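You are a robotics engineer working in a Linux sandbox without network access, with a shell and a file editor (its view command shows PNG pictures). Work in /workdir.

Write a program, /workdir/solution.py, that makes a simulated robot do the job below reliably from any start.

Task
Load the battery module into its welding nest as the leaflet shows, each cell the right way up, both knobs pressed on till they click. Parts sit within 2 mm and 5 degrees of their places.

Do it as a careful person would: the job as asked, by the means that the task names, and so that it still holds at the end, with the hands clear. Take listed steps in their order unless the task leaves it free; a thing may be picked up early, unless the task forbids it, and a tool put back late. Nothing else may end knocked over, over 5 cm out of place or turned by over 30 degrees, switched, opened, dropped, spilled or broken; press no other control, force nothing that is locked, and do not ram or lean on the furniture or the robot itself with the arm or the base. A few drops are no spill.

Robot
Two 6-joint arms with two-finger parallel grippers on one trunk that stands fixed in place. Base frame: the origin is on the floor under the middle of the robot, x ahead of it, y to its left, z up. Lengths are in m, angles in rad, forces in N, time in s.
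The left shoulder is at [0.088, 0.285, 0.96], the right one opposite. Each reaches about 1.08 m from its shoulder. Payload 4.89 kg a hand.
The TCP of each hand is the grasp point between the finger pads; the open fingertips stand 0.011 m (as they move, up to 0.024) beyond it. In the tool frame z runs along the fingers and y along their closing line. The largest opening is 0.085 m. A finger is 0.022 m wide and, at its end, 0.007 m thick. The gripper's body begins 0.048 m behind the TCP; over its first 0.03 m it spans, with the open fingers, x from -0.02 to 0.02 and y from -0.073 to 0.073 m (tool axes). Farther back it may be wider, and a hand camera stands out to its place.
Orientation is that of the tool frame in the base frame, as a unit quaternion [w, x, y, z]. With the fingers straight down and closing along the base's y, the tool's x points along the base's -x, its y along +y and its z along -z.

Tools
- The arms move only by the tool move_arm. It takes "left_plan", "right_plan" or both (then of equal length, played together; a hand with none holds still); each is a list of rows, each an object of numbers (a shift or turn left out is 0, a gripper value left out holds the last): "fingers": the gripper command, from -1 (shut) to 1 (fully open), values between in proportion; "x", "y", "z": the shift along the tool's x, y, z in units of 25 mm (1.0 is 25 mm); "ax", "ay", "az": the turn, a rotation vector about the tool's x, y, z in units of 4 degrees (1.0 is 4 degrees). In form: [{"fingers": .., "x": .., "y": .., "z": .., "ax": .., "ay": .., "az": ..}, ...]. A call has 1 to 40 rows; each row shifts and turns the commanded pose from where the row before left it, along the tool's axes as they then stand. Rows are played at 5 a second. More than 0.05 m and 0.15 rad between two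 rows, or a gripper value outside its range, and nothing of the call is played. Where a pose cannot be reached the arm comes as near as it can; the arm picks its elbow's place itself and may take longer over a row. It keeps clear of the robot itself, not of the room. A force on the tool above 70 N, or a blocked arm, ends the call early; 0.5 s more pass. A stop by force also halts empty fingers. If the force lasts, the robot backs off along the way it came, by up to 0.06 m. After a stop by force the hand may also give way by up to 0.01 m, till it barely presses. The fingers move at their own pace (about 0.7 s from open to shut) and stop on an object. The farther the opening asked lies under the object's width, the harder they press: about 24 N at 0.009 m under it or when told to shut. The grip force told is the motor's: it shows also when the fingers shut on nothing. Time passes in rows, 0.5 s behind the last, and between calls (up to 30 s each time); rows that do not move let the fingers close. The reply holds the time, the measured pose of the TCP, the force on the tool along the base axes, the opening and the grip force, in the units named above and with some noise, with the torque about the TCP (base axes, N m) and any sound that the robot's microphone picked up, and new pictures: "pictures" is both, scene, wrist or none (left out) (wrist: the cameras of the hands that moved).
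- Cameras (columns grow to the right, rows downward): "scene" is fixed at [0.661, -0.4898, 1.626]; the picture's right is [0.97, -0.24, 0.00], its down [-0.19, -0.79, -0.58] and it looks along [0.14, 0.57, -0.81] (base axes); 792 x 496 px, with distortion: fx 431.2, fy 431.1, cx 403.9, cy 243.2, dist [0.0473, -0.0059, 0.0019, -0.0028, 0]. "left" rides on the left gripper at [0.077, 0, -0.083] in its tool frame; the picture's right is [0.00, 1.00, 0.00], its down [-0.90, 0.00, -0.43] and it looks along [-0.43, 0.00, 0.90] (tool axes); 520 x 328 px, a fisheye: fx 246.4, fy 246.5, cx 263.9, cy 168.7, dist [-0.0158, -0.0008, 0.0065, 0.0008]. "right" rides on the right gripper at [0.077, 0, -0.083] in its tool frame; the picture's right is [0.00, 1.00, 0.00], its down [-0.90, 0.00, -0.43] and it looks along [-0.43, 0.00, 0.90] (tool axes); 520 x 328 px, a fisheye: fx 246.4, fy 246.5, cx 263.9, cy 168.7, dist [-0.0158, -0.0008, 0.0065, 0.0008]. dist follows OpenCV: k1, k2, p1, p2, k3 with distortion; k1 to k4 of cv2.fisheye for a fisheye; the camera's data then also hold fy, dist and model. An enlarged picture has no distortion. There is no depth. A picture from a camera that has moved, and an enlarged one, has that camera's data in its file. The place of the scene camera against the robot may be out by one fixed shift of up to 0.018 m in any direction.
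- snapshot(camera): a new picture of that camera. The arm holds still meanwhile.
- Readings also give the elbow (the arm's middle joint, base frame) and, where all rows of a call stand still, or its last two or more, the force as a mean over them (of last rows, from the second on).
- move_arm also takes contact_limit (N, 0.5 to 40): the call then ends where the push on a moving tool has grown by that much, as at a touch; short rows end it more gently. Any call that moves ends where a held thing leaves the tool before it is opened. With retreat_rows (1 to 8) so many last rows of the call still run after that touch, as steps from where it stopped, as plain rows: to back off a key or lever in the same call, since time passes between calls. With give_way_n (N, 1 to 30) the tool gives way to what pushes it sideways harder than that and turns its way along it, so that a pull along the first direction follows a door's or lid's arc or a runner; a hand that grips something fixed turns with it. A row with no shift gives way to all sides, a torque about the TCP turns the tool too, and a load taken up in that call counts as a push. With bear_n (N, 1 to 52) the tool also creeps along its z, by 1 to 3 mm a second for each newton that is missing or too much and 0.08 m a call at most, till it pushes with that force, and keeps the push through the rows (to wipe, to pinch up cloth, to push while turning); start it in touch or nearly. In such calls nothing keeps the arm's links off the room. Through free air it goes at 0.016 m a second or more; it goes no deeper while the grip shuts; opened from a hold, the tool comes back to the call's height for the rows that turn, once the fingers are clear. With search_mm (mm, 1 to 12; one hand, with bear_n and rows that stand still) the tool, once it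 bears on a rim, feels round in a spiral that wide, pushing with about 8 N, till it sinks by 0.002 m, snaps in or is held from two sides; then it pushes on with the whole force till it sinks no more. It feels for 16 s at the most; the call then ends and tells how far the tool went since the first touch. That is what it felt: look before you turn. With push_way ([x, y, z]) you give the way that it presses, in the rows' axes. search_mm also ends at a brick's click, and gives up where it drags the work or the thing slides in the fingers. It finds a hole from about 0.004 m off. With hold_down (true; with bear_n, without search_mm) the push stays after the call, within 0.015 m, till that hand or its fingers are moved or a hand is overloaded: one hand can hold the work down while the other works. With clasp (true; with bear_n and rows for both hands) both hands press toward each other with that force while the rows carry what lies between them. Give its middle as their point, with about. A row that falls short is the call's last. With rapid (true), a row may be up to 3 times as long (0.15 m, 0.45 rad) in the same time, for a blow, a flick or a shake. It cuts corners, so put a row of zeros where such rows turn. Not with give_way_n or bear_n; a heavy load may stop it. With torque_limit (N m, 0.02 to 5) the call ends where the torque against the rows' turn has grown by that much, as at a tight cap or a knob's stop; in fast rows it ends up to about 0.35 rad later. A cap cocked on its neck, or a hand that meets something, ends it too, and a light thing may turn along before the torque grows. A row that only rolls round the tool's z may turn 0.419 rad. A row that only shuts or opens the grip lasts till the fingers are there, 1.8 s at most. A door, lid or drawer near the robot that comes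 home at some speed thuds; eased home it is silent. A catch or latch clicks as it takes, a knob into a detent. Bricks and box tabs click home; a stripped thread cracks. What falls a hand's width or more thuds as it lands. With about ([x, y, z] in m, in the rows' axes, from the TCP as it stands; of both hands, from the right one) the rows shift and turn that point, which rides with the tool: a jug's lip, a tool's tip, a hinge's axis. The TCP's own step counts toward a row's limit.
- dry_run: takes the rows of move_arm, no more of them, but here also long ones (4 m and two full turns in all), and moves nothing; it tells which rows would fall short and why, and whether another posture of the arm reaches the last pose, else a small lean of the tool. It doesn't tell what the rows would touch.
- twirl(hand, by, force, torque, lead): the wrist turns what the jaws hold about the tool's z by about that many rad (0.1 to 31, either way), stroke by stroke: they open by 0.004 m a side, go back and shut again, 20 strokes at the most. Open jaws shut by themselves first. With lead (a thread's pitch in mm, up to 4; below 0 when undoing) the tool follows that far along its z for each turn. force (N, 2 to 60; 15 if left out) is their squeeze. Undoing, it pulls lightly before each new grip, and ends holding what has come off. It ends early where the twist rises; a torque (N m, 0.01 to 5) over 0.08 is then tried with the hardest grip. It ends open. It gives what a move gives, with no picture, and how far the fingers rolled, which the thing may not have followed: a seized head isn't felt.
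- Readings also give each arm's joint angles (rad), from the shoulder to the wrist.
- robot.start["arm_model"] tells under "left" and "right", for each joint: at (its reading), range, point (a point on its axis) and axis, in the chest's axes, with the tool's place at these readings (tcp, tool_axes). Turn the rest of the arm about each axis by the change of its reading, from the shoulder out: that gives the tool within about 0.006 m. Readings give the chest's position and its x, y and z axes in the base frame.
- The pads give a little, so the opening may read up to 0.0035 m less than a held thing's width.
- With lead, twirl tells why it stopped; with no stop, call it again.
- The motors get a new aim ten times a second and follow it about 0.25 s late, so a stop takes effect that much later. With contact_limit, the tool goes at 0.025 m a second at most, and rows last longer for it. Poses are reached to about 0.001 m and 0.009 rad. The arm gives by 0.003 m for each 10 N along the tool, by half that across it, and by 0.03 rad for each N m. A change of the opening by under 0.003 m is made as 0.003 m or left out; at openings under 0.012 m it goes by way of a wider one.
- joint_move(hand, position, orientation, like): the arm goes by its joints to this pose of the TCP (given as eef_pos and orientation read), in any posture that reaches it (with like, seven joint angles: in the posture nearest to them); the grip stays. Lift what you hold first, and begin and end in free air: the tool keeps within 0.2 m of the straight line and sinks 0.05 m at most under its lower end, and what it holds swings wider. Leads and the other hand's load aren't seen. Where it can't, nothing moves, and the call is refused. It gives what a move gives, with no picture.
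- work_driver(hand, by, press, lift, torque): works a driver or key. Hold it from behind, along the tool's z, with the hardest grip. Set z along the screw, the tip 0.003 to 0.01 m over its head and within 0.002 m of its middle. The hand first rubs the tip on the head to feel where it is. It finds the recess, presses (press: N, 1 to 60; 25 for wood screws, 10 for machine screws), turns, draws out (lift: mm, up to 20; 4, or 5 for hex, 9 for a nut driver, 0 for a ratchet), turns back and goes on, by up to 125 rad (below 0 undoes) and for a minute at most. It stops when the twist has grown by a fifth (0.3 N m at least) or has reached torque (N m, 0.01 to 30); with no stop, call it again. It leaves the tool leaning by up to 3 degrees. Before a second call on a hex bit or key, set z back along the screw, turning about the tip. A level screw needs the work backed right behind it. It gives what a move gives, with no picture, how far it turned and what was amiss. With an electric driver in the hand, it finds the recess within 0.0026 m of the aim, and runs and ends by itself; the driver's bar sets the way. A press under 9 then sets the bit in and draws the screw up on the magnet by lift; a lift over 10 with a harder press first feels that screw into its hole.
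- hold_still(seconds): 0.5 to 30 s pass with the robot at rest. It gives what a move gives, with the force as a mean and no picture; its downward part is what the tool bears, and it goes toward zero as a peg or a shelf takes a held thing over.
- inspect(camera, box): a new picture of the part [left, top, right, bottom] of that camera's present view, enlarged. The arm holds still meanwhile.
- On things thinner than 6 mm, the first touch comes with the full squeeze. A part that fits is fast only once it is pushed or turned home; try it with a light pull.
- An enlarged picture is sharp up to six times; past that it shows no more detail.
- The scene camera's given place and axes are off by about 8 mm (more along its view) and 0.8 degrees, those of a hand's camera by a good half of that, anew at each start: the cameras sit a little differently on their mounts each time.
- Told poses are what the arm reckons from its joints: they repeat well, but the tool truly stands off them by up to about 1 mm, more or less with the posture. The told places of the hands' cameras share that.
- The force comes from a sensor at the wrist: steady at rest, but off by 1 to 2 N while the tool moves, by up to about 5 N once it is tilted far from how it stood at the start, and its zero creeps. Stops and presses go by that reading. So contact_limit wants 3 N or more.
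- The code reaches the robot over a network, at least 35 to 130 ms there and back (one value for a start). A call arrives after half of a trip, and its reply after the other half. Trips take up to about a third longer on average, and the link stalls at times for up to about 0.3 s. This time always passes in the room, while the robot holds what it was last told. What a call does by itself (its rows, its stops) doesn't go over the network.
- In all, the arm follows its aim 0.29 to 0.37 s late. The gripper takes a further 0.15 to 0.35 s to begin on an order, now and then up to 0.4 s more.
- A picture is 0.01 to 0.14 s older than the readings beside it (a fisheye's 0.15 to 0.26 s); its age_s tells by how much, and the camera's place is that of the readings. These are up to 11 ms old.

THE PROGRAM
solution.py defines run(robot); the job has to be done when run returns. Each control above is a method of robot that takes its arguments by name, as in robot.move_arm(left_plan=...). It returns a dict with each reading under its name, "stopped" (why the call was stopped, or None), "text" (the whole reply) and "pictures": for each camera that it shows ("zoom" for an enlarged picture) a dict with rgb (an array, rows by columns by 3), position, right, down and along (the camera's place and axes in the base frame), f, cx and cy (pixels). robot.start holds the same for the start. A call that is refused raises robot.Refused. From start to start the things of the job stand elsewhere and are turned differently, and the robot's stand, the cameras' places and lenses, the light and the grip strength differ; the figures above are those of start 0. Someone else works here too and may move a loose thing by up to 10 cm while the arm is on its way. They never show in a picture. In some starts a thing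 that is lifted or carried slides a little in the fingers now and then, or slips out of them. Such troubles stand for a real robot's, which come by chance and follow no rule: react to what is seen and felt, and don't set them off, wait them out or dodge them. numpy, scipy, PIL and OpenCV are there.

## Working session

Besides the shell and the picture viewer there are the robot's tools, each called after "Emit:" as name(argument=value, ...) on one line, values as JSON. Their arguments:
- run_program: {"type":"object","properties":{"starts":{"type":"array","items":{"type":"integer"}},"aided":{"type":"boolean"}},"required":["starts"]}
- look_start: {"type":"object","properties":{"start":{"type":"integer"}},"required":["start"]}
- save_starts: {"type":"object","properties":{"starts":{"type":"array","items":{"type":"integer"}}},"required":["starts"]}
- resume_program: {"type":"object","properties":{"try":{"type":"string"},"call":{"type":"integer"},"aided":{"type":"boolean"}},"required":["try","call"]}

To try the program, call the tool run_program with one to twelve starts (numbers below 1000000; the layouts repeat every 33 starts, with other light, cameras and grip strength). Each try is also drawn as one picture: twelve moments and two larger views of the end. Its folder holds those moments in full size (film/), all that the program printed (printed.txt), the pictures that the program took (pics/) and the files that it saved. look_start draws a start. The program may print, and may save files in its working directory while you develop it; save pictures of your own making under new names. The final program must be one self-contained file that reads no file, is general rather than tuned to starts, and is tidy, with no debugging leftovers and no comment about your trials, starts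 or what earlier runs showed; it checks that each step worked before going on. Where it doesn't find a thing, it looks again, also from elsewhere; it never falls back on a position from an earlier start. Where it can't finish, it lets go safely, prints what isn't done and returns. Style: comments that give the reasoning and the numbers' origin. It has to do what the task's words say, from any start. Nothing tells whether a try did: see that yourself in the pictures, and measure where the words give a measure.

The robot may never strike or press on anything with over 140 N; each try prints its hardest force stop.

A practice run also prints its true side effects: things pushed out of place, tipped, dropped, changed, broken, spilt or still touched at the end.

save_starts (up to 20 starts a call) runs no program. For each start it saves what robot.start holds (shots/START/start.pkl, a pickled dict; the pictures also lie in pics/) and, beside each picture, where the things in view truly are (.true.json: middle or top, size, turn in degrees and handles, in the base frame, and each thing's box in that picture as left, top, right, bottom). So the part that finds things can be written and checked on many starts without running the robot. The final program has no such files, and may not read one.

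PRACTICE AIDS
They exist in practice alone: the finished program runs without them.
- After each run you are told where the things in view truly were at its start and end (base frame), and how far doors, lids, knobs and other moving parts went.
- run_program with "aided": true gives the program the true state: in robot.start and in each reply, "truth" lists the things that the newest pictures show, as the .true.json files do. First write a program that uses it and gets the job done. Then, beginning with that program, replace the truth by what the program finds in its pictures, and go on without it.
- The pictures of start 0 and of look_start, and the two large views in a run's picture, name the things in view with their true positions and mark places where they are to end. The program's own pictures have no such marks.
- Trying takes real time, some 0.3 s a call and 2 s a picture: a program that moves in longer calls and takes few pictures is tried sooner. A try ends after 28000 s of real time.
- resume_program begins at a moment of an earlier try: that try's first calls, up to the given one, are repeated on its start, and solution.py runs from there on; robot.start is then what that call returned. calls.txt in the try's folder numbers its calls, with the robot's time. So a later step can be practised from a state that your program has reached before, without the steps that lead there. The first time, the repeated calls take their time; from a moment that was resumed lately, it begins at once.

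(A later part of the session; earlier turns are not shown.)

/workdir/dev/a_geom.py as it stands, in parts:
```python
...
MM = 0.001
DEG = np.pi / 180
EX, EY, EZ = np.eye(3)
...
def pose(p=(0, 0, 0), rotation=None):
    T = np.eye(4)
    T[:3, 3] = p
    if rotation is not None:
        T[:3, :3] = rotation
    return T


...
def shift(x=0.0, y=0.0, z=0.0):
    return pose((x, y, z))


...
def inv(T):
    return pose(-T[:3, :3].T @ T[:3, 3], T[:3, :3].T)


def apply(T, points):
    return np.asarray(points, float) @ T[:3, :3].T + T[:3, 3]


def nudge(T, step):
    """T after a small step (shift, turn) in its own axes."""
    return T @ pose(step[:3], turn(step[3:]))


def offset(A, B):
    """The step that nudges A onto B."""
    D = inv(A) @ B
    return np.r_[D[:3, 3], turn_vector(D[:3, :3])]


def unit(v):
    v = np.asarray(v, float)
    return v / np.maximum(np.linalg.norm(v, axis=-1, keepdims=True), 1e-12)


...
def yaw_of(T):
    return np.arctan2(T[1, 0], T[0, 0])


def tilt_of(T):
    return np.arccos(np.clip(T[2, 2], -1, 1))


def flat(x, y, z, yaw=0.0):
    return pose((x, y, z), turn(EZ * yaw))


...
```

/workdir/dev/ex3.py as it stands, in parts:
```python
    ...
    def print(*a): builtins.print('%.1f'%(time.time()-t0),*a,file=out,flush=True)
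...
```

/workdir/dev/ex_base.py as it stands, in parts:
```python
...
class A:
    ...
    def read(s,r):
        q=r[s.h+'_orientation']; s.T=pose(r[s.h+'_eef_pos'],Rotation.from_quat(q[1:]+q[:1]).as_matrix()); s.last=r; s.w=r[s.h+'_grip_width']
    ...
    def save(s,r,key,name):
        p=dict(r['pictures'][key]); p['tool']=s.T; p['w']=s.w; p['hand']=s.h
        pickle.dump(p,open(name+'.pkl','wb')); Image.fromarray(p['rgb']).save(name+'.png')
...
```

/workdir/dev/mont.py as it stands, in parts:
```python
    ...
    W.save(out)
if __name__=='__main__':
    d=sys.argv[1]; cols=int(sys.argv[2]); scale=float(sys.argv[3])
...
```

View /workdir/view/a.png

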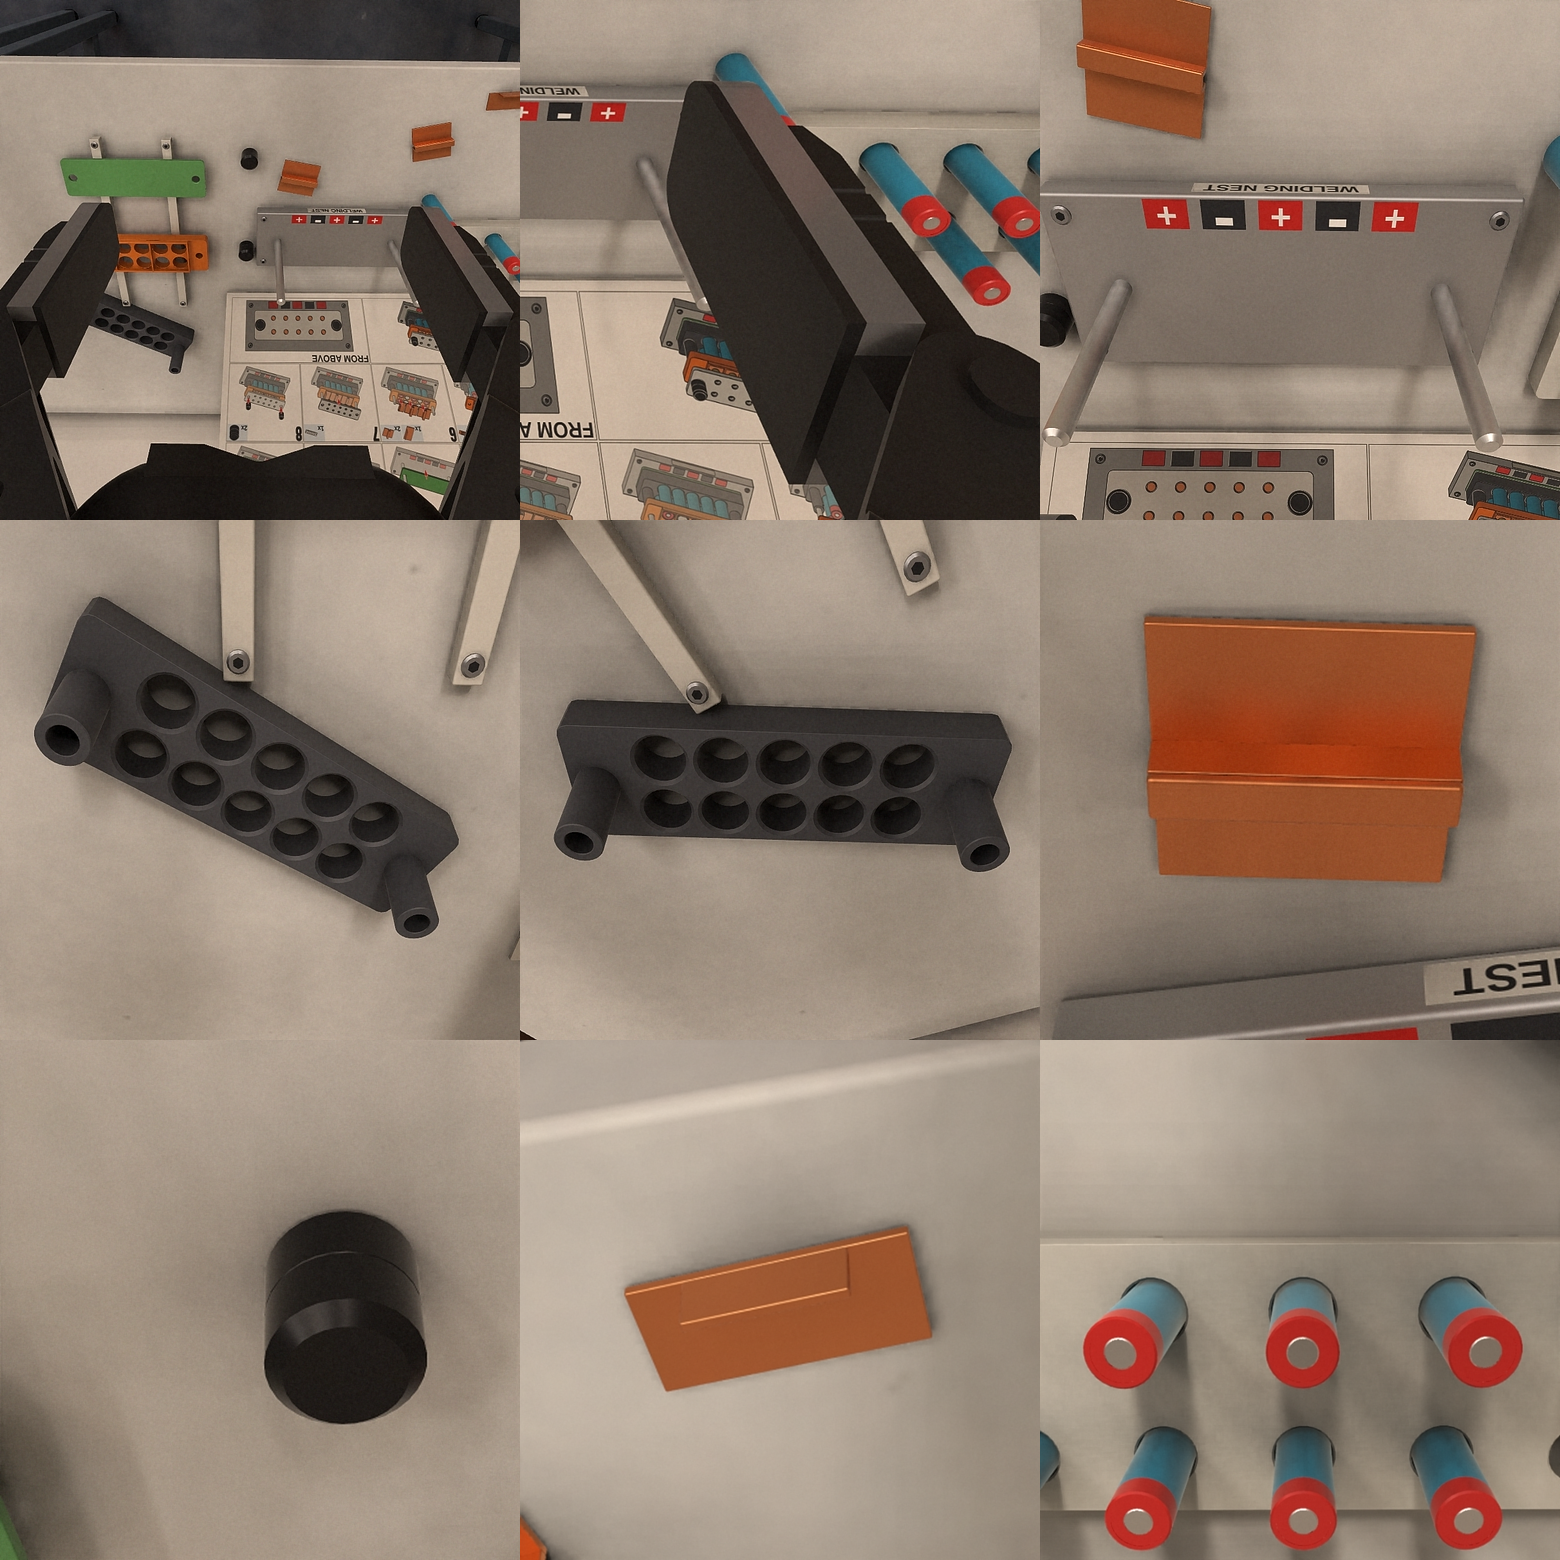

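```bash
cd /workdir && cat > dev/b_shape.py <<'EOF'


# ----------------------------------------------------------------------------------------------
# Shapes: solids for clearance and occlusion, edges for finding a thing's pose in a picture.
# ----------------------------------------------------------------------------------------------

# How a thing stands out from a grey background, as weights on white-balanced red, green, blue.
PLAIN = (0, 0, 0)   # no rule: any change of colour counts
DARK = (-0.33, -0.34, -0.33)
LIGHT = (0.33, 0.34, 0.33)
GREEN = (-0.7, 1.4, -0.7)
WARM = (0.9, 0, -0.9)
RED = (1.0, -0.5, -0.5)
BLUE = (-1.2, 0.4, 0.8)


class Solid:
    """A box or an upright cylinder: half sizes about the origin of its pose."""

    def __init__(self, T, half, round_=False):
        self.T, self.half, self.round = T, np.asarray(half, float), round_
        self.radius = np.linalg.norm(self.half)

    def at(self, T):
        return Solid(T @ self.T, self.half, self.round)

    def grown(self, by):
        return Solid(self.T, self.half + by, self.round)

    def local(self, points):
        return (points - self.T[:3, 3]) @ self.T[:3, :3]

    def distance(self, points):
        p = self.local(points)
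        d = np.abs(p) - self.half
        if self.round:
            d = np.c_[np.hypot(p[:, 0], p[:, 1]) - self.half[0], d[:, 2]]
        return np.linalg.norm(np.maximum(d, 0), axis=1) + np.minimum(d.max(axis=1), 0)

    def hides(self, eye, points):
        """Which of the sight lines from the eye to the points pass through this solid."""
        o = self.local(eye)
        d = self.local(points) - o
        d[np.abs(d) < 1e-9] = 1e-9
        a, b = (-self.half - o) / d, (self.half - o) / d
        enter, leave = np.minimum(a, b).max(axis=1), np.maximum(a, b).min(axis=1)
        if self.round:
            dd = (d[:, :2] ** 2).sum(axis=1)
            middle = -(d[:, :2] @ o[:2]) / dd
            square = middle ** 2 - (o[:2] @ o[:2] - self.half[0] ** 2) / dd
            root = np.sqrt(np.maximum(square, 0))
            enter, leave = np.maximum(enter, middle - root), np.minimum(leave, middle + root)
        return np.maximum(enter, 0) < np.minimum(leave, 1) - 1e-9

    def skin(self, spacing):
        """Points on the surface."""
        grid = [np.linspace(-h, h, max(2, int(np.ceil(2 * h / spacing)) + 1)) for h in self.half]
        if self.round:
            a = np.linspace(0, 2 * np.pi, max(8, int(2 * np.pi * self.half[0] / spacing)), endpoint=False)
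            p = [(self.half[0] * np.cos(b), self.half[0] * np.sin(b), z) for b in a for z in grid[2]]
            p += [(0, 0, -self.half[2]), (0, 0, self.half[2])]
        else:
            p = np.array(list(itertools.product(*grid)))
            p = p[(np.abs(p) > self.half - 1e-9).any(axis=1)]
        return apply(self.T, p)


def block(x, y, z):
    """A box from its ranges in mm."""
    ranges = np.sort(np.array([x, y, z], float)) * MM
    return Solid(pose(ranges.mean(axis=1)), np.diff(ranges)[:, 0] / 2)


def drum(x, y, radius, z):
    """An upright cylinder from its middle, radius and range of height in mm."""
    return Solid(shift(x * MM, y * MM, np.mean(z) * MM), np.array([radius, radius, (z[1] - z[0]) / 2]) * MM, True)


def rectangle(x, y, corner=0.0, spacing=3.0):
    """Points (mm) and outward normals along a rectangle's sides, sparing its corners."""
    points, normals = [], []
    for axis, (along, ends) in enumerate(((y, x), (x, y))):
        n = max(2, round((along[1] - along[0] - 2 * corner) / spacing))
        for s in along[0] + corner + (np.arange(n) + 0.5) / n * (along[1] - along[0] - 2 * corner):
            for end, sign in zip(ends, (-1, 1)):
                points.append((end, s) if axis == 0 else (s, end))
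                normals.append((sign, 0) if axis == 0 else (0, sign))
    return np.array(points, float), np.array(normals, float)


def circle(x, y, radius, n=20):
    a = (np.arange(n) + 0.5) * 2 * np.pi / n
    normals = np.c_[np.cos(a), np.sin(a)]
    return normals * radius + (x, y), normals


class Shape:
    """What is known of one kind of thing. All sizes are given in mm, in the thing's own axes."""

    def __init__(self, name):
        self.name, self.solids, self.rods = name, [], []
        self.edges = np.zeros((0, 16))

    def edge(self, outline, z, colour, face=1, hole=False, paint=False, crease=True):
        """An edge between an upright wall and the top (face 1) or bottom (face -1), or a painted line."""
        points, normals = outline
        n = len(points)
        wall = np.c_[normals, np.zeros(n)] * (-1 if hole else 1)
        kind = 2 if paint else int(crease)
        rows = np.c_[points * MM, np.full(n, z * MM), np.cross(EZ, wall), wall,
                     np.tile(np.r_[EZ * face, colour, kind], (n, 1))]
        self.edges = np.vstack([self.edges, rows])

    def slab(self, outline, z, colour, crease=True):
        self.edge(outline, z[1], colour, crease=crease)
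        self.edge(outline, z[0], colour, face=-1, crease=crease)

    def rod(self, x, y, radius, z, colour):
        """The two flanks of an upright cylinder, which depend on where it is seen from."""
        self.rods.append((np.array([x, y]) * MM, radius * MM, np.array(z) * MM, colour))

    def at(self, T):
        return [solid.at(T) for solid in self.solids]

    def seen_from(self, eye):
        """Points, tangents, outward normals and colours of the edges that face the eye."""
        point, tangent, wall, face, colour = (self.edges[:, i:i + 3] for i in range(0, 15, 3))
        kind = self.edges[:, 15]
        view = unit(eye - point)
        a, b = (wall * view).sum(axis=1), (face * view).sum(axis=1)
        outline = np.where(kind == 2, b > 0.1, (a > 0) != (b > 0))
        crease = (kind == 1) & (a > 0.12) & (b > 0.12)
        colour = np.where(outline[:, None], colour, 0)
        rows = [np.c_[point, tangent, wall, colour, crease][outline | crease]]
        for middle, radius, z, tint in self.rods:
            d = eye[:2] - middle
            if np.linalg.norm(d) < 1.3 * radius:
                continue
            heights = np.linspace(z[0], z[1], max(2, round((z[1] - z[0]) / (2.5 * MM))))
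            for sign in (-1, 1):
                angle = np.arctan2(d[1], d[0]) + sign * np.arccos(radius / np.linalg.norm(d))
                out = np.array([np.cos(angle), np.sin(angle), 0])
                rows.append([np.r_[middle + radius * out[:2], h, EZ, out, tint, 0] for h in heights])
        rows = np.vstack(rows)
        return rows[:, 0:3], rows[:, 3:6], rows[:, 6:9], rows[:, 9:12], rows[:, 12] > 0
EOF
cat > dev/d_vision.py <<'EOF'


# ----------------------------------------------------------------------------------------------
# Pictures, and fitting a shape's edges to them.
# ----------------------------------------------------------------------------------------------

class Lens:
    def __init__(self, data):
        self.focal = np.array([data["f"], data.get("fy", data["f"])], float)
        self.centre = np.array([data["cx"], data["cy"]], float)
        self.model = data.get("model")
        self.k = np.asarray(data.get("dist", np.zeros(5)), float)
        self.size = np.array(data["rgb"].shape[1::-1])

    def project(self, X):
        """Pixels of points given in the camera's axes."""
        k = self.k
        if self.model == "fisheye":
            r = np.maximum(np.hypot(X[..., 0], X[..., 1]), 1e-9)
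            a = np.arctan2(r, X[..., 2])
            aa = a * a
            m = X[..., :2] * (a * (1 + aa * (k[0] + aa * (k[1] + aa * (k[2] + aa * k[3])))) / r)[..., None]
        else:
            m = X[..., :2] / np.maximum(X[..., 2:], 1e-3)
            if self.model == "radial":
                x, y = np.clip(m[..., 0], -2, 2), np.clip(m[..., 1], -2, 2)
                rr = x * x + y * y
                gain = 1 + rr * (k[0] + rr * (k[1] + rr * k[4]))
                m = np.stack([x * gain + 2 * k[2] * x * y + k[3] * (rr + 2 * x * x),
                              y * gain + 2 * k[3] * x * y + k[2] * (rr + 2 * y * y)], axis=-1)
        return m * self.focal + self.centre

    def shows(self, X, border=3):
        u = self.project(X)
        ahead = X[..., 2] > 0.5 * np.linalg.norm(X, axis=-1)   # the fisheye is black beyond some 60 degrees
        return ahead & (u > border).all(axis=-1) & (u < self.size - 1 - border).all(axis=-1)


def told_pose(data):
    u, _, v = np.linalg.svd(np.c_[data["right"], data["down"], data["along"]])
    return pose(data["position"], u @ v)


class Picture:
    """A picture, white-balanced so that the table reads about 1, with the place it was taken from."""

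    def __init__(self, data, correction=None, tool=None, screens=()):
        self.lens, self.told = Lens(data), told_pose(data)
        self.correction = np.eye(4) if correction is None else correction
        self.tool, self.screens = tool, list(screens)
        rgb = np.asarray(data["rgb"], np.float32)
        # The table is the largest pale area in every view; its median colour serves as white.
        some = rgb[::4, ::4].reshape(-1, 3)
        pale = some[some.min(axis=1) > 0.62 * some.max(axis=1)]
        pale = pale if len(pale) > 200 else some
        bright = pale.sum(axis=1)
        self.white = np.median(pale[bright > 0.62 * np.percentile(bright, 92)], axis=0)
        self.image = rgb / np.maximum(self.white, 1)
        self.smooth = cv2.GaussianBlur(self.image, (0, 0), 0.9)

    @property
    def T(self):
        return self.told @ self.correction

    @property
    def eye(self):
        return self.T[:3, 3]

    def sample(self, pixels, image=None):
        grid = np.asarray(pixels, np.float32)
        return cv2.remap(self.smooth if image is None else image, grid[..., 0], grid[..., 1],
                         cv2.INTER_LINEAR, borderMode=cv2.BORDER_REPLICATE)

    def visible(self, points, solids=()):
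        seen = self.lens.shows(apply(inv(self.T), points))
        eye, middle = self.eye, points.mean(axis=0)
        sight = unit(middle - eye)
        spread = np.linalg.norm(points - middle, axis=1).max()
        for solid in self.screens + list(solids):
            if np.linalg.norm(np.cross(solid.T[:3, 3] - eye, sight)) < solid.radius + spread:
                seen &= ~solid.hides(eye, points)
        return seen

    def colours(self, points):
        return self.sample(self.lens.project(apply(inv(self.T), points))[None])[0]


class Matches:
    """For each visible edge point of a shape, the nearest fitting edge in one picture."""

    def __init__(self, picture, shape, T, reach, screens=(), creases=True):
        self.picture = picture
        point, tangent, outward, colour, crease = shape.seen_from(apply(inv(T), picture.eye))
        own = [solid.grown(-0.45 * MM) for solid in shape.at(T)]
        keep = picture.visible(apply(T, point), own + list(screens)) & (creases | ~crease)
        self.point, tangent, outward, colour = point[keep], tangent[keep], outward[keep], colour[keep]
        self.crease, self.count = crease[keep], int(keep.sum())
        if not self.count:
            return
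        C, lens = inv(picture.T) @ T, picture.lens
        X = apply(C, self.point)
        u = lens.project(X)
        along = unit(lens.project(apply(C, self.point + 1e-4 * tangent)) - u)
        self.normal = np.c_[along[:, 1], -along[:, 0]]
        out = lens.project(apply(C, self.point + 1e-4 * outward)) - u
        self.normal *= np.where((self.normal * out).sum(axis=1) < 0, -1, 1)[:, None]
        self.pixel = np.linalg.norm(X, axis=1) / lens.focal[0] * (1 if lens.model == "fisheye" else unit(X)[:, 2])

        span = np.maximum(reach / self.pixel, 2.0)
        steps = np.arange(-np.ceil(span.max()) - 2, np.ceil(span.max()) + 3)
        line = u[:, None] + steps[None, :, None] * self.normal[:, None]
        profile = sum(picture.sample(line + side * along[:, None]) for side in (-1.5, 0, 1.5)) / 3
        change, steps = profile[:, :-2] - profile[:, 2:], steps[1:-1]
        strength = np.where(colour.any(axis=1)[:, None], (change * colour[:, None]).sum(axis=2),
                            np.linalg.norm(change, axis=2) * 0.58)
        # A change is judged against the brightness there, so that edges on black parts count too.
        floor = 0.008 + 0.028 * profile[:, 1:-1].mean(axis=2)
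        peak = np.zeros(strength.shape, bool)
        peak[:, 1:-1] = (strength[:, 1:-1] >= strength[:, :-2]) & (strength[:, 1:-1] > strength[:, 2:])
        peak &= (strength > floor) & (np.abs(steps) <= span[:, None])
        merit = np.where(peak, strength * np.exp(-(steps / span[:, None]) ** 2), 0)
        i, best = np.arange(self.count), np.clip(merit.argmax(axis=1), 1, len(steps) - 2)
        a, b, c = strength[i, best - 1], strength[i, best], strength[i, best + 1]
        where = steps[best] + np.clip(0.5 * (a - c) / np.minimum(a - 2 * b + c, -1e-9), -1, 1)
        self.found = merit.max(axis=1) > 0
        self.quality = self.found * np.clip(b / (3 * floor[i, best]), 0, 1)
        self.target = u + where[:, None] * self.normal

    def miss(self, T):
        """How far each edge lies from its match, as a length at the thing's distance."""
        u = self.picture.lens.project(apply(inv(self.picture.T) @ T, self.point))
        return ((u - self.target) * self.normal).sum(axis=1) * self.pixel

    def slopes(self, T):
        """Change of the misses with a nudge of the thing, and with a nudge of the camera."""
        C, lens = inv(self.picture.T) @ T, self.picture.lens
        X = apply(C, self.point)
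        u = lens.project(X)
        g = np.stack([((lens.project(X + 1e-5 * e) - u) * self.normal).sum(axis=1) for e in np.eye(3)], axis=1)
        g *= self.pixel[:, None] / 1e-5
        own = g @ C[:3, :3]
        return np.c_[own, np.cross(self.point, own)], -np.c_[g, np.cross(X, g)]

    def weights(self, miss, reach):
        # Neighbouring points err alike, so each counts as if it were good to 0.5 mm or a pixel.
        return self.quality / (1 + (miss / (0.3 * reach)) ** 2) ** 2 / (0.5 * MM + self.pixel) ** 2


def doubt(place, height, tilt, yaw):
    """How far a pose may be off (mm, mm, degrees, degrees), in the order of a nudge."""
    return np.r_[np.array([place, place, height]) * MM, np.array([tilt, tilt, yaw]) * DEG]


class Fit:
    """The pose that lays a shape's edges on those in the pictures, sought from a guess."""

    REACHES = np.array([12, 8, 5.5, 4, 2.8, 2, 1.4, 1, 0.7, 0.7]) * MM

    def __init__(self, shape, guess, pictures, spread, reach=4 * MM, screens=(), start=None):
        self.shape, self.T = shape, guess if start is None else start
        self.score, self.count, self.error = 0.0, 0, np.full(6, np.inf)
        prior = np.diag(1 / spread ** 2)
        for r in self.REACHES[self.REACHES <= reach * 1.01]:
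            sets = [Matches(p, shape, self.T, r, screens, r < 3 * MM) for p in pictures]
            sets = [m for m in sets if m.count]
            if not sets:
                return
            for _ in range(3):
                H, g = prior.copy(), prior @ offset(guess, self.T)
                for m in sets:
                    miss, J = m.miss(self.T), m.slopes(self.T)[0]
                    w = m.weights(miss, r)
                    H += J.T @ (J * w[:, None])
                    g += J.T @ (w * miss)
                self.T = nudge(self.T, -np.linalg.solve(H, g))
        # The score is the share of the visible outline that has a matching edge right on it.
        hits = np.concatenate([(m.found & (np.abs(m.miss(self.T)) < 0.3 * MM + 0.5 * m.pixel))[~m.crease] for m in sets])
        self.sets, self.count = sets, len(hits)
        self.score = hits.mean() if self.count else 0.0
        self.error = np.sqrt(np.diag(np.linalg.inv(H)))
EOF
cat > dev/off.py <<'EOF'
# offline helpers
import pickle, glob, sys
for f in ['a_geom','b_shape','d_vision']: exec(open(f'/workdir/dev/{f}.py').read())
from PIL import Image
np.set_printoptions(precision=2,suppress=True,linewidth=160)
def load(path,C=None):
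    d=pickle.load(open(path,'rb')); p=Picture(d,C,d.get('tool')); p.d=d; p.name=path; return p
def ortho(p,T,xr,yr,res):
    xs=np.arange(xr[0],xr[1],res)*MM; ys=np.arange(yr[1],yr[0],-res)*MM
    X,Y=np.meshgrid(xs,ys); P=np.stack([X,Y,0*X],-1)
    im=np.clip(p.sample(p.lens.project(apply(inv(p.T)@T,P)),p.image)*200,0,255).astype(np.uint8)
    return im
def grid(im,xr,yr,res,step=10):
    im=im.copy()
    for x in range(int(np.ceil(xr[0]/step))*step,xr[1],step):
        for y in range(int(np.ceil(yr[0]/step))*step,yr[1],step):
            cv2.circle(im,(int(round((x-xr[0])/res)),int(round((yr[1]-y)/res))),2 if x==0 or y==0 else 1,(255,255,0) if x%50==0 or y==0 else (0,0,255),-1)
    return im
def overlay(p,items,scale=1,screens=()):
    im=np.clip(p.image**0.7*200,0,255).astype(np.uint8)
    im=cv2.resize(im,None,fx=scale,fy=scale,interpolation=cv2.INTER_CUBIC) if scale!=1 else im.copy()
    for shape,T in items:
        m=Matches(p,shape,T,0.7*MM,screens)
        if not m.count: continue
        u=p.lens.project(apply(inv(p.T)@T,m.point)); ok=m.found&(np.abs(m.miss(T))<0.3*MM+0.5*m.pixel)
        for a,o in zip(u,ok): cv2.circle(im,tuple(int(round(v*16)) for v in (a+0.5)*scale-0.5),18,(0,255,0) if o else (255,0,255),-1,cv2.LINE_AA,4)
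    return im
def show(ims,cols,out='/workdir/view/a.png'):
    h=max(i.shape[0] for i in ims);w=max(i.shape[1] for i in ims)
    W=np.zeros((h*((len(ims)+cols-1)//cols),w*cols,3),np.uint8)
    for k,i in enumerate(ims): W[(k//cols)*h:(k//cols)*h+i.shape[0],(k%cols)*w:(k%cols)*w+i.shape[1]]=i
    Image.fromarray(W).save(out)
from scipy.optimize import least_squares
def bundle(groups,C,dims,free,reaches,freeC=True,verbose=True):
    """groups: list of dict(make,T,pics,spread[,tool]); dims: dict; free: names"""
    for r in reaches:
        r*=MM
        for g in groups:
            for p in g['pics']: p.correction=C
            g.setdefault('T0',g['T'])
            sh=g['make'](dims); g['sets']=[m for m in (Matches(p,sh,g['T'],r,(),r<3*MM) for p in g['pics']) if m.count]
            for m in g['sets']:
                eye=apply(inv(g['T']),m.picture.eye); P=sh.seen_from(eye)[0]
                idx=[np.argmin(np.linalg.norm(P-q,axis=1)) for q in m.point]; m.dP=[]
                for k in free:
                    d2=dict(dims); d2[k]+=1e-4; P2=g['make'](d2).seen_from(eye)[0]
                    m.dP.append((P2[idx]-P[idx])/1e-4 if P2.shape==P.shape else 0*m.point)
        for it in range(3):
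            n=6+6*len(groups)+len(free); H=np.zeros((n,n)); b=np.zeros(n)
            H[:6,:6]=np.diag(1/doubt(10,10,2,2)**2)*(1 if freeC else 1e10)
            H[n-len(free):,n-len(free):]+=np.eye(len(free))/2**2
            for i,g in enumerate(groups):
                s=slice(6+6*i,12+6*i); H[s,s]+=np.diag(1/g['spread']**2); b[s]+=offset(g['T0'],g['T'])/g['spread']**2
                for m in g['sets']:
                    e=m.miss(g['T']); Jo,Jc=m.slopes(g['T']); J=np.zeros((m.count,n)); J[:,:6]=Jc; J[:,s]=Jo
                    for k in range(len(free)): J[:,n-len(free)+k]=(Jo[:,:3]*m.dP[k]).sum(1)
                    w=m.weights(e,r); H+=J.T@(J*w[:,None]); b+=J.T@(w*e)
            x=-np.linalg.solve(H,b); C=nudge(C,x[:6])
            for i,g in enumerate(groups):
                g['T']=nudge(g['T'],x[6+6*i:12+6*i])
                for p in g['pics']: p.correction=C
                for m in g['sets']:
                    for k in range(len(free)): m.point=m.point+m.dP[k]*x[n-len(free)+k]
            for k,f in enumerate(free): dims[f]+=x[n-len(free)+k]
    if verbose:
        o=offset(np.eye(4),C); sd=np.sqrt(np.diag(np.linalg.inv(H))); print('C',o[:3]/MM,o[3:]/DEG)
        for g in groups:
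            print(g['make'](dims).name,g['T'][:3,3]/MM,'yaw %.2f tilt %.2f'%(yaw_of(g['T'])/DEG,tilt_of(g['T'])/DEG),' '.join('%.2f/%.2f'%((m.found&(abs(m.miss(g['T']))<0.4*MM)).mean(),np.median(abs(m.miss(g['T'])[m.found]))/MM) for m in g['sets']))
        print({k:(round(float(dims[k]),2),round(float(sd[n-len(free)+i]),2)) for i,k in enumerate(free)})
    return C
EOF
cat > dev/t2.py <<'EOF'
exec(open('/workdir/dev/off.py').read())
D='/workdir/runs/008_start1/'
HOLES=[(x,y) for x in range(-2,3) for y in (-.5,.5)]
def upper(d):
    s=Shape('upper'); s.slab(rectangle((-92,92),(-28,28),6),(0,d['h']),WARM)
    for x,y in HOLES: s.edge(circle(x*d['p'],y*d['q'],d['r']),d['hp'],WARM,hole=True)
    for x in (-1,1): s.edge(circle(x*d['post'],0,d['rp'],12),d['h'],WARM,hole=True)
    return s
def plate(d):
    s=Shape('plate'); s.slab(rectangle((-92,92),(-28,28),6),(0,4),GREEN)
    for x in (-1,1): s.edge(circle(x*d['post'],0,d['rpl'],12),4,GREEN,hole=True)
    return s
dims=dict(h=13.,hp=13.,p=26.,q=26.,r=11.,post=79.,rp=4.7,rpl=4.7)
G=[dict(make=upper,T=flat(0.857,-0.312,0.75,-np.pi/2),pics=[load(f) for f in sorted(glob.glob(D+'upper?.pkl'))],spread=doubt(5,3,1,2)),
   dict(make=plate,T=flat(0.735,-0.31,0.75,-np.pi/2),pics=[load(f) for f in sorted(glob.glob(D+'plate?.pkl'))],spread=doubt(5,3,1,2))]
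C=bundle(G,np.eye(4),dims,[],[10,8,6,4,3])
C=bundle(G,C,dims,list(dims),[2.5,2,1.5,1,1,0.7])
pickle.dump(C,open('/workdir/dev/C_right1.pkl','wb'))
n=load(D+'nest0.pkl',C)
show([overlay(G[0]['pics'][1],[(upper(dims),G[0]['T'])])[100:420],overlay(G[1]['pics'][0],[(plate(dims),G[1]['T'])])[100:420],grid(ortho(n,flat(0.83,-0.03,0.754,-np.pi/2),(-130,130),(-80,80),0.5),(-130,130),(-80,80),0.5),grid(ortho(G[0]['pics'][0],G[0]['T']@shift(z=0.016),(0,104),(-32,32),0.2),(0,104),(-32,32),0.2)],2)
EOF
python3 dev/t2.py
```

```text
C [-1.14  1.21  5.43] [-0.03  0.49 -1.35]
upper [ 858.52 -312.    749.82] yaw -89.18 tilt 1.36 0.76/0.21 0.56/0.31 0.94/0.09 0.95/0.15 0.94/0.10
plate [ 735.55 -310.51  750.12] yaw -89.27 tilt 0.22 0.95/0.09 0.98/0.07 0.94/0.05
{}
C [-1.06  0.73  6.38] [-0.08  0.42 -1.18]
upper [ 858.23 -311.96  750.1 ] yaw -89.35 tilt 0.15 0.73/0.22 0.84/0.06 0.98/0.09 0.95/0.13 0.99/0.08
plate [ 735.59 -310.47  749.18] yaw -89.45 tilt 0.17 0.95/0.06 0.98/0.03 0.99/0.03
{'h': (11.4, 0.36), 'hp': (11.25, 0.32), 'p': (25.96, 0.06), 'q': (25.86, 0.14), 'r': (10.76, 0.05), 'post': (80.0, 0.14), 'rp': (5.17, 0.12), 'rpl': (5.25, 0.19)}
```

View /workdir/view/a.png

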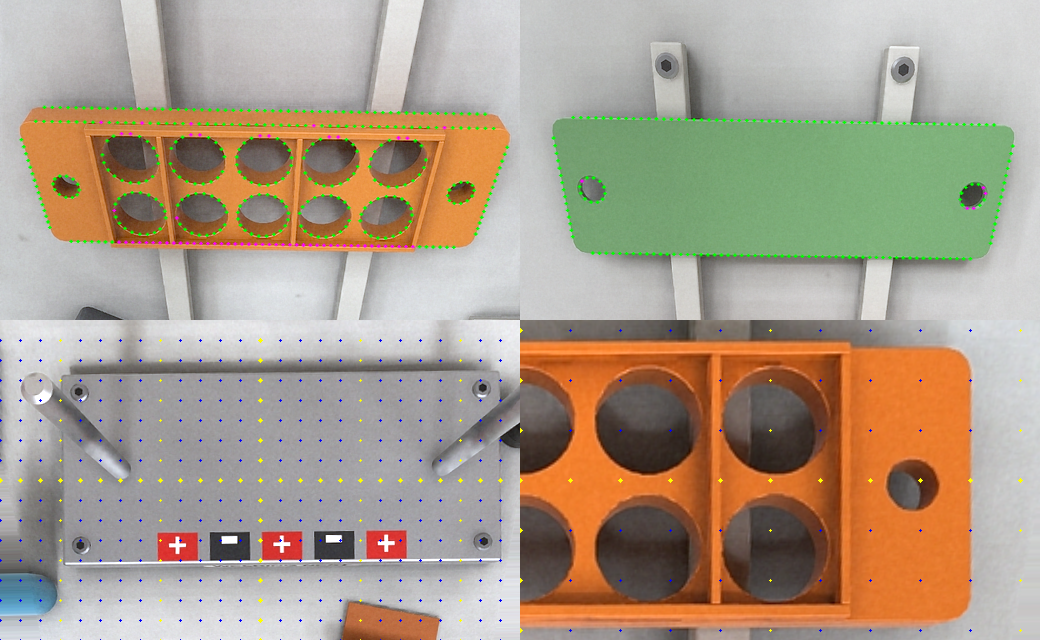

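```bash
cd /workdir && cat > dev/t3.py <<'EOF'
exec(open('/workdir/dev/off.py').read())
D='/workdir/runs/008_start1/'
HOLES=[(x*26,y*26) for x in range(-2,3) for y in (-.5,.5)]
def upper(d):
    s=Shape('upper'); s.slab(rectangle((-92,92),(-28,28),6),(0,d['h']),WARM)
    s.solids=[block((-92,92),(-28,28),(0,d['h']))]
    for x,y in HOLES: s.edge(circle(x,y,d['r']),d['h'],WARM,hole=True)
    for x in (-1,1): s.edge(circle(x*80,0,d['rp'],12),d['h'],WARM,hole=True)
    s.edge(rectangle((-d['wx'],d['wx']),(-28,28),1),16,WARM)
    for a,b in ((-d['ix'],-13-d['dv']),(-13+d['dv'],39-d['dv']),(39+d['dv'],d['ix'])):
        s.edge(rectangle((a,b),(-d['iy'],d['iy']),2),16,PLAIN,hole=True)
    for sg in (-1,1): s.solids+=[block((-d['wx'],d['wx']),(sg*d['iy'],sg*28),(11,16)),block((sg*d['ix'],sg*d['wx']),(-28,28),(11,16))]
    for x in (-13,39): s.solids.append(block((x-d['dv'],x+d['dv']),(-28,28),(11,16)))
    return s
def plate(d):
    s=Shape('plate'); s.slab(rectangle((-92,92),(-28,28),6),(0,4),GREEN)
    for x in (-1,1): s.edge(circle(x*80,0,d['rpl'],12),4,GREEN,hole=True)
    return s
def nest(d):
    s=Shape('nest'); s.edge(rectangle((-d['nx'],d['nx']),(-d['ny'],d['ny']),4),0,PLAIN)
    for i in range(5): s.edge(rectangle((i*26-52-d['mx'],i*26-52+d['mx']),(d['m0'],d['m1']),1,2.2),0,DARK if i%2 else RED,paint=True)
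    for x in (-1,1):
        s.rod(x*80,0,d['pr'],(10,d['ph']-4),PLAIN); s.edge(circle(x*80,0,d['pr'],16),d['ph']-d['pc'],PLAIN); s.edge(circle(x*80,0,d['pt'],12),d['ph'],PLAIN,paint=True)
        s.solids.append(drum(x*80,0,d['pr'],(0,d['ph']-d['pc'])))
        for y in (-1,1): s.edge(circle(x*d['sx'],y*d['sy'],d['sr'],12),0.3,PLAIN,paint=True)
    return s
def lower(d):
    s=Shape('lower'); s.slab(rectangle((-92,92),(-28,28),6),(0,d['lh']),DARK)
    s.solids=[block((-92,92),(-28,28),(0,d['lh']))]
    for x,y in HOLES: s.edge(circle(x,y,d['lr']),d['lh']-d['lc'],PLAIN,hole=True,paint=True)
    for x in (-1,1):
        s.rod(x*80,0,d['sl'],(24,56),DARK); s.edge(circle(x*80,0,d['sl']),58,DARK); s.edge(circle(x*80,0,d['si'],14),58,PLAIN,hole=True); s.solids.append(drum(x*80,0,d['sl'],(0,58)))
    return s
def bridge(d):
    s=Shape('bridge'); s.slab(rectangle((-d['bx'],d['bx']),(-d['by'],d['by']),1,2),(0,d['bt']),WARM,crease=False)
    s.edge(rectangle((-d['br'],d['br']),(-d['by'],d['by']),.5,2),d['bh'],PLAIN); s.solids=[block((-d['br'],d['br']),(-24,24),(0,d['bh']))]
    return s
def knob(d):
    s=Shape('knob'); s.rod(0,0,d['kr'],(1,17),DARK); s.edge(circle(0,0,d['kr'],40),0,DARK,face=-1); s.edge(circle(0,0,d['kr'],40),d['kh']-d['kc'],DARK); s.edge(circle(0,0,d['kt'],30),d['kh'],PLAIN,paint=True)
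    return s
dims=dict(h=12.,r=10.8,rp=5.2,rpl=5.2,wx=67.5,ix=65.,iy=25.5,dv=1.,nx=110.,ny=48.,mx=10.,m0=-46.,m1=-32.,pr=4.5,ph=110.,pc=2.,pt=2.5,sx=101.,sy=39.,sr=4.5,lh=20.,lr=10.9,lc=1.5,sl=9.,si=5.2,bx=24.,by=24.,bt=1.,br=3.,bh=12.,kr=11.,kh=22.,kc=2.,kt=9.)
C=pickle.load(open('/workdir/dev/C_right1.pkl','rb'))
P=lambda n:[load(f,C) for f in sorted(glob.glob(D+n+'?.pkl'))]
def tri(obs):
    A=np.zeros((3,3));b=np.zeros(3)
    for p,u in obs:
        d=p.T[:3,:3]@unit(np.r_[(np.array(u)-p.lens.centre)/p.lens.focal,1]); M=np.eye(3)-np.outer(d,d); A+=M;b+=M@p.eye
    return np.linalg.solve(A,b)
def onz(p,u,z):
    d=p.T[:3,:3]@np.r_[(np.array(u)-p.lens.centre)/p.lens.focal,1]; return p.eye+d*(z-p.eye[2])/d[2]
if __name__=='__main__':
    N=P('nest')
    for z in (0.85,0.86,0.87): a,b=onz(N[1],(15,436),z),onz(N[1],(450,438),z); print(z,a*1e3,b*1e3,np.linalg.norm(a-b)*1e3)
    k=onz(P('knob')[2],(305,335),0.762); print('knob',k*1e3)
    G=[dict(make=upper,T=flat(0.858,-0.312,0.75,-89.4*DEG),pics=P('upper'),spread=doubt(5,1,.1,2)),
       dict(make=plate,T=flat(0.7355,-0.3105,0.75,-89.4*DEG),pics=P('plate'),spread=doubt(5,1,.1,2)),
       dict(make=nest,T=flat(0.836,-0.041,0.753,-89.4*DEG),pics=N,spread=doubt(5,3,.1,2)),
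       dict(make=lower,T=flat(1.018,-0.345,0.74,59*DEG),pics=P('lower'),spread=doubt(5,1,.1,2)),
       dict(make=bridge,T=flat(0.739,-0.094,0.74,-11*DEG),pics=P('bridge'),spread=doubt(5,1,.1,2)),
       dict(make=knob,T=flat(k[0],k[1],0.74,0),pics=P('knob'),spread=doubt(5,.3,.1,.1))]
    C=bundle(G,C,dims,['ph','kh','kr'],[4,3,3,2.5],verbose=False)
    C=bundle(G,C,dims,list(dims),[2,1.5,1,1,0.7,0.7])
    pickle.dump((C,dims,[g['T'] for g in G]),open('/workdir/dev/fit1.pkl','wb'))
    show([overlay(G[i]['pics'][j],[(G[i]['make'](dims),G[i]['T'])]) for i,j in [(0,0),(2,1),(3,2),(4,3),(5,2),(2,4)]],3)
EOF
python3 dev/t3.py
```

```text
0.85 [ 846.43 -125.87  850.  ] [842.26  44.32 850.  ] 170.2420084041592
0.86 [ 835.94 -119.75  860.  ] [832.03  39.41 860.  ] 159.21357356101575
0.87 [ 825.44 -113.63  870.  ] [821.81  34.51 870.  ] 148.18513871787232
knob [ 705.13 -165.72  762.  ]
C [-0.71  1.33  6.05] [ 0.05  0.18 -0.57]
upper [ 858.2  -312.01  749.98] yaw -90.00 tilt 0.02 0.88/0.15 0.97/0.09 0.88/0.10 0.80/0.17 0.88/0.14
plate [ 735.58 -310.46  749.58] yaw -90.10 tilt 0.01 0.96/0.08 0.98/0.04 0.98/0.03
nest [835.92 -40.54 755.21] yaw -90.13 tilt 0.06 0.87/0.08 0.65/0.12 0.91/0.10 0.76/0.13 0.74/0.13 0.87/0.12 0.63/0.24 0.86/0.14 0.66/0.28
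lower [1018.91 -344.93  739.71] yaw 58.63 tilt 0.05 0.82/0.10 0.77/0.05 0.85/0.12 0.74/0.09
bridge [740.28 -94.8  741.11] yaw -11.15 tilt 0.00 0.79/0.04 0.97/0.02 0.80/0.06 0.47/0.08
knob [ 705.94 -160.6   740.11] yaw -0.00 tilt 0.01 0.89/0.11 0.98/0.09 0.91/0.11
{'h': (11.55, 0.17), 'r': (10.78, 0.05), 'rp': (5.15, 0.12), 'rpl': (5.27, 0.19), 'wx': (66.05, 0.1), 'ix': (64.24, 0.12), 'iy': (24.92, 0.09), 'dv': (0.91, 0.08), 'nx': (108.94, 0.13), 'ny': (47.26, 0.06), 'mx': (9.99, 0.06), 'm0': (-45.95, 0.08), 'm1': (-31.98, 0.07), 'pr': (5.0, 0.03), 'ph': (106.47, 0.3), 'pc': (2.1, 0.32), 'pt': (2.94, 0.13), 'sx': (100.02, 0.13), 'sy': (38.0, 0.12), 'sr': (4.64, 0.08), 'lh': (20.19, 0.21), 'lr': (10.9, 2.0), 'lc': (1.5, 2.0), 'sl': (9.45, 0.09), 'si': (5.53, 0.12), 'bx': (24.14, 0.07), 'by': (24.12, 0.09), 'bt': (1.6, 0.4), 'br': (3.0, 2.0), 'bh': (10.34, 0.32), 'kr': (10.86, 0.07), 'kh': (22.51, 0.34), 'kc': (2.64, 0.27), 'kt': (8.47, 0.1)}
```

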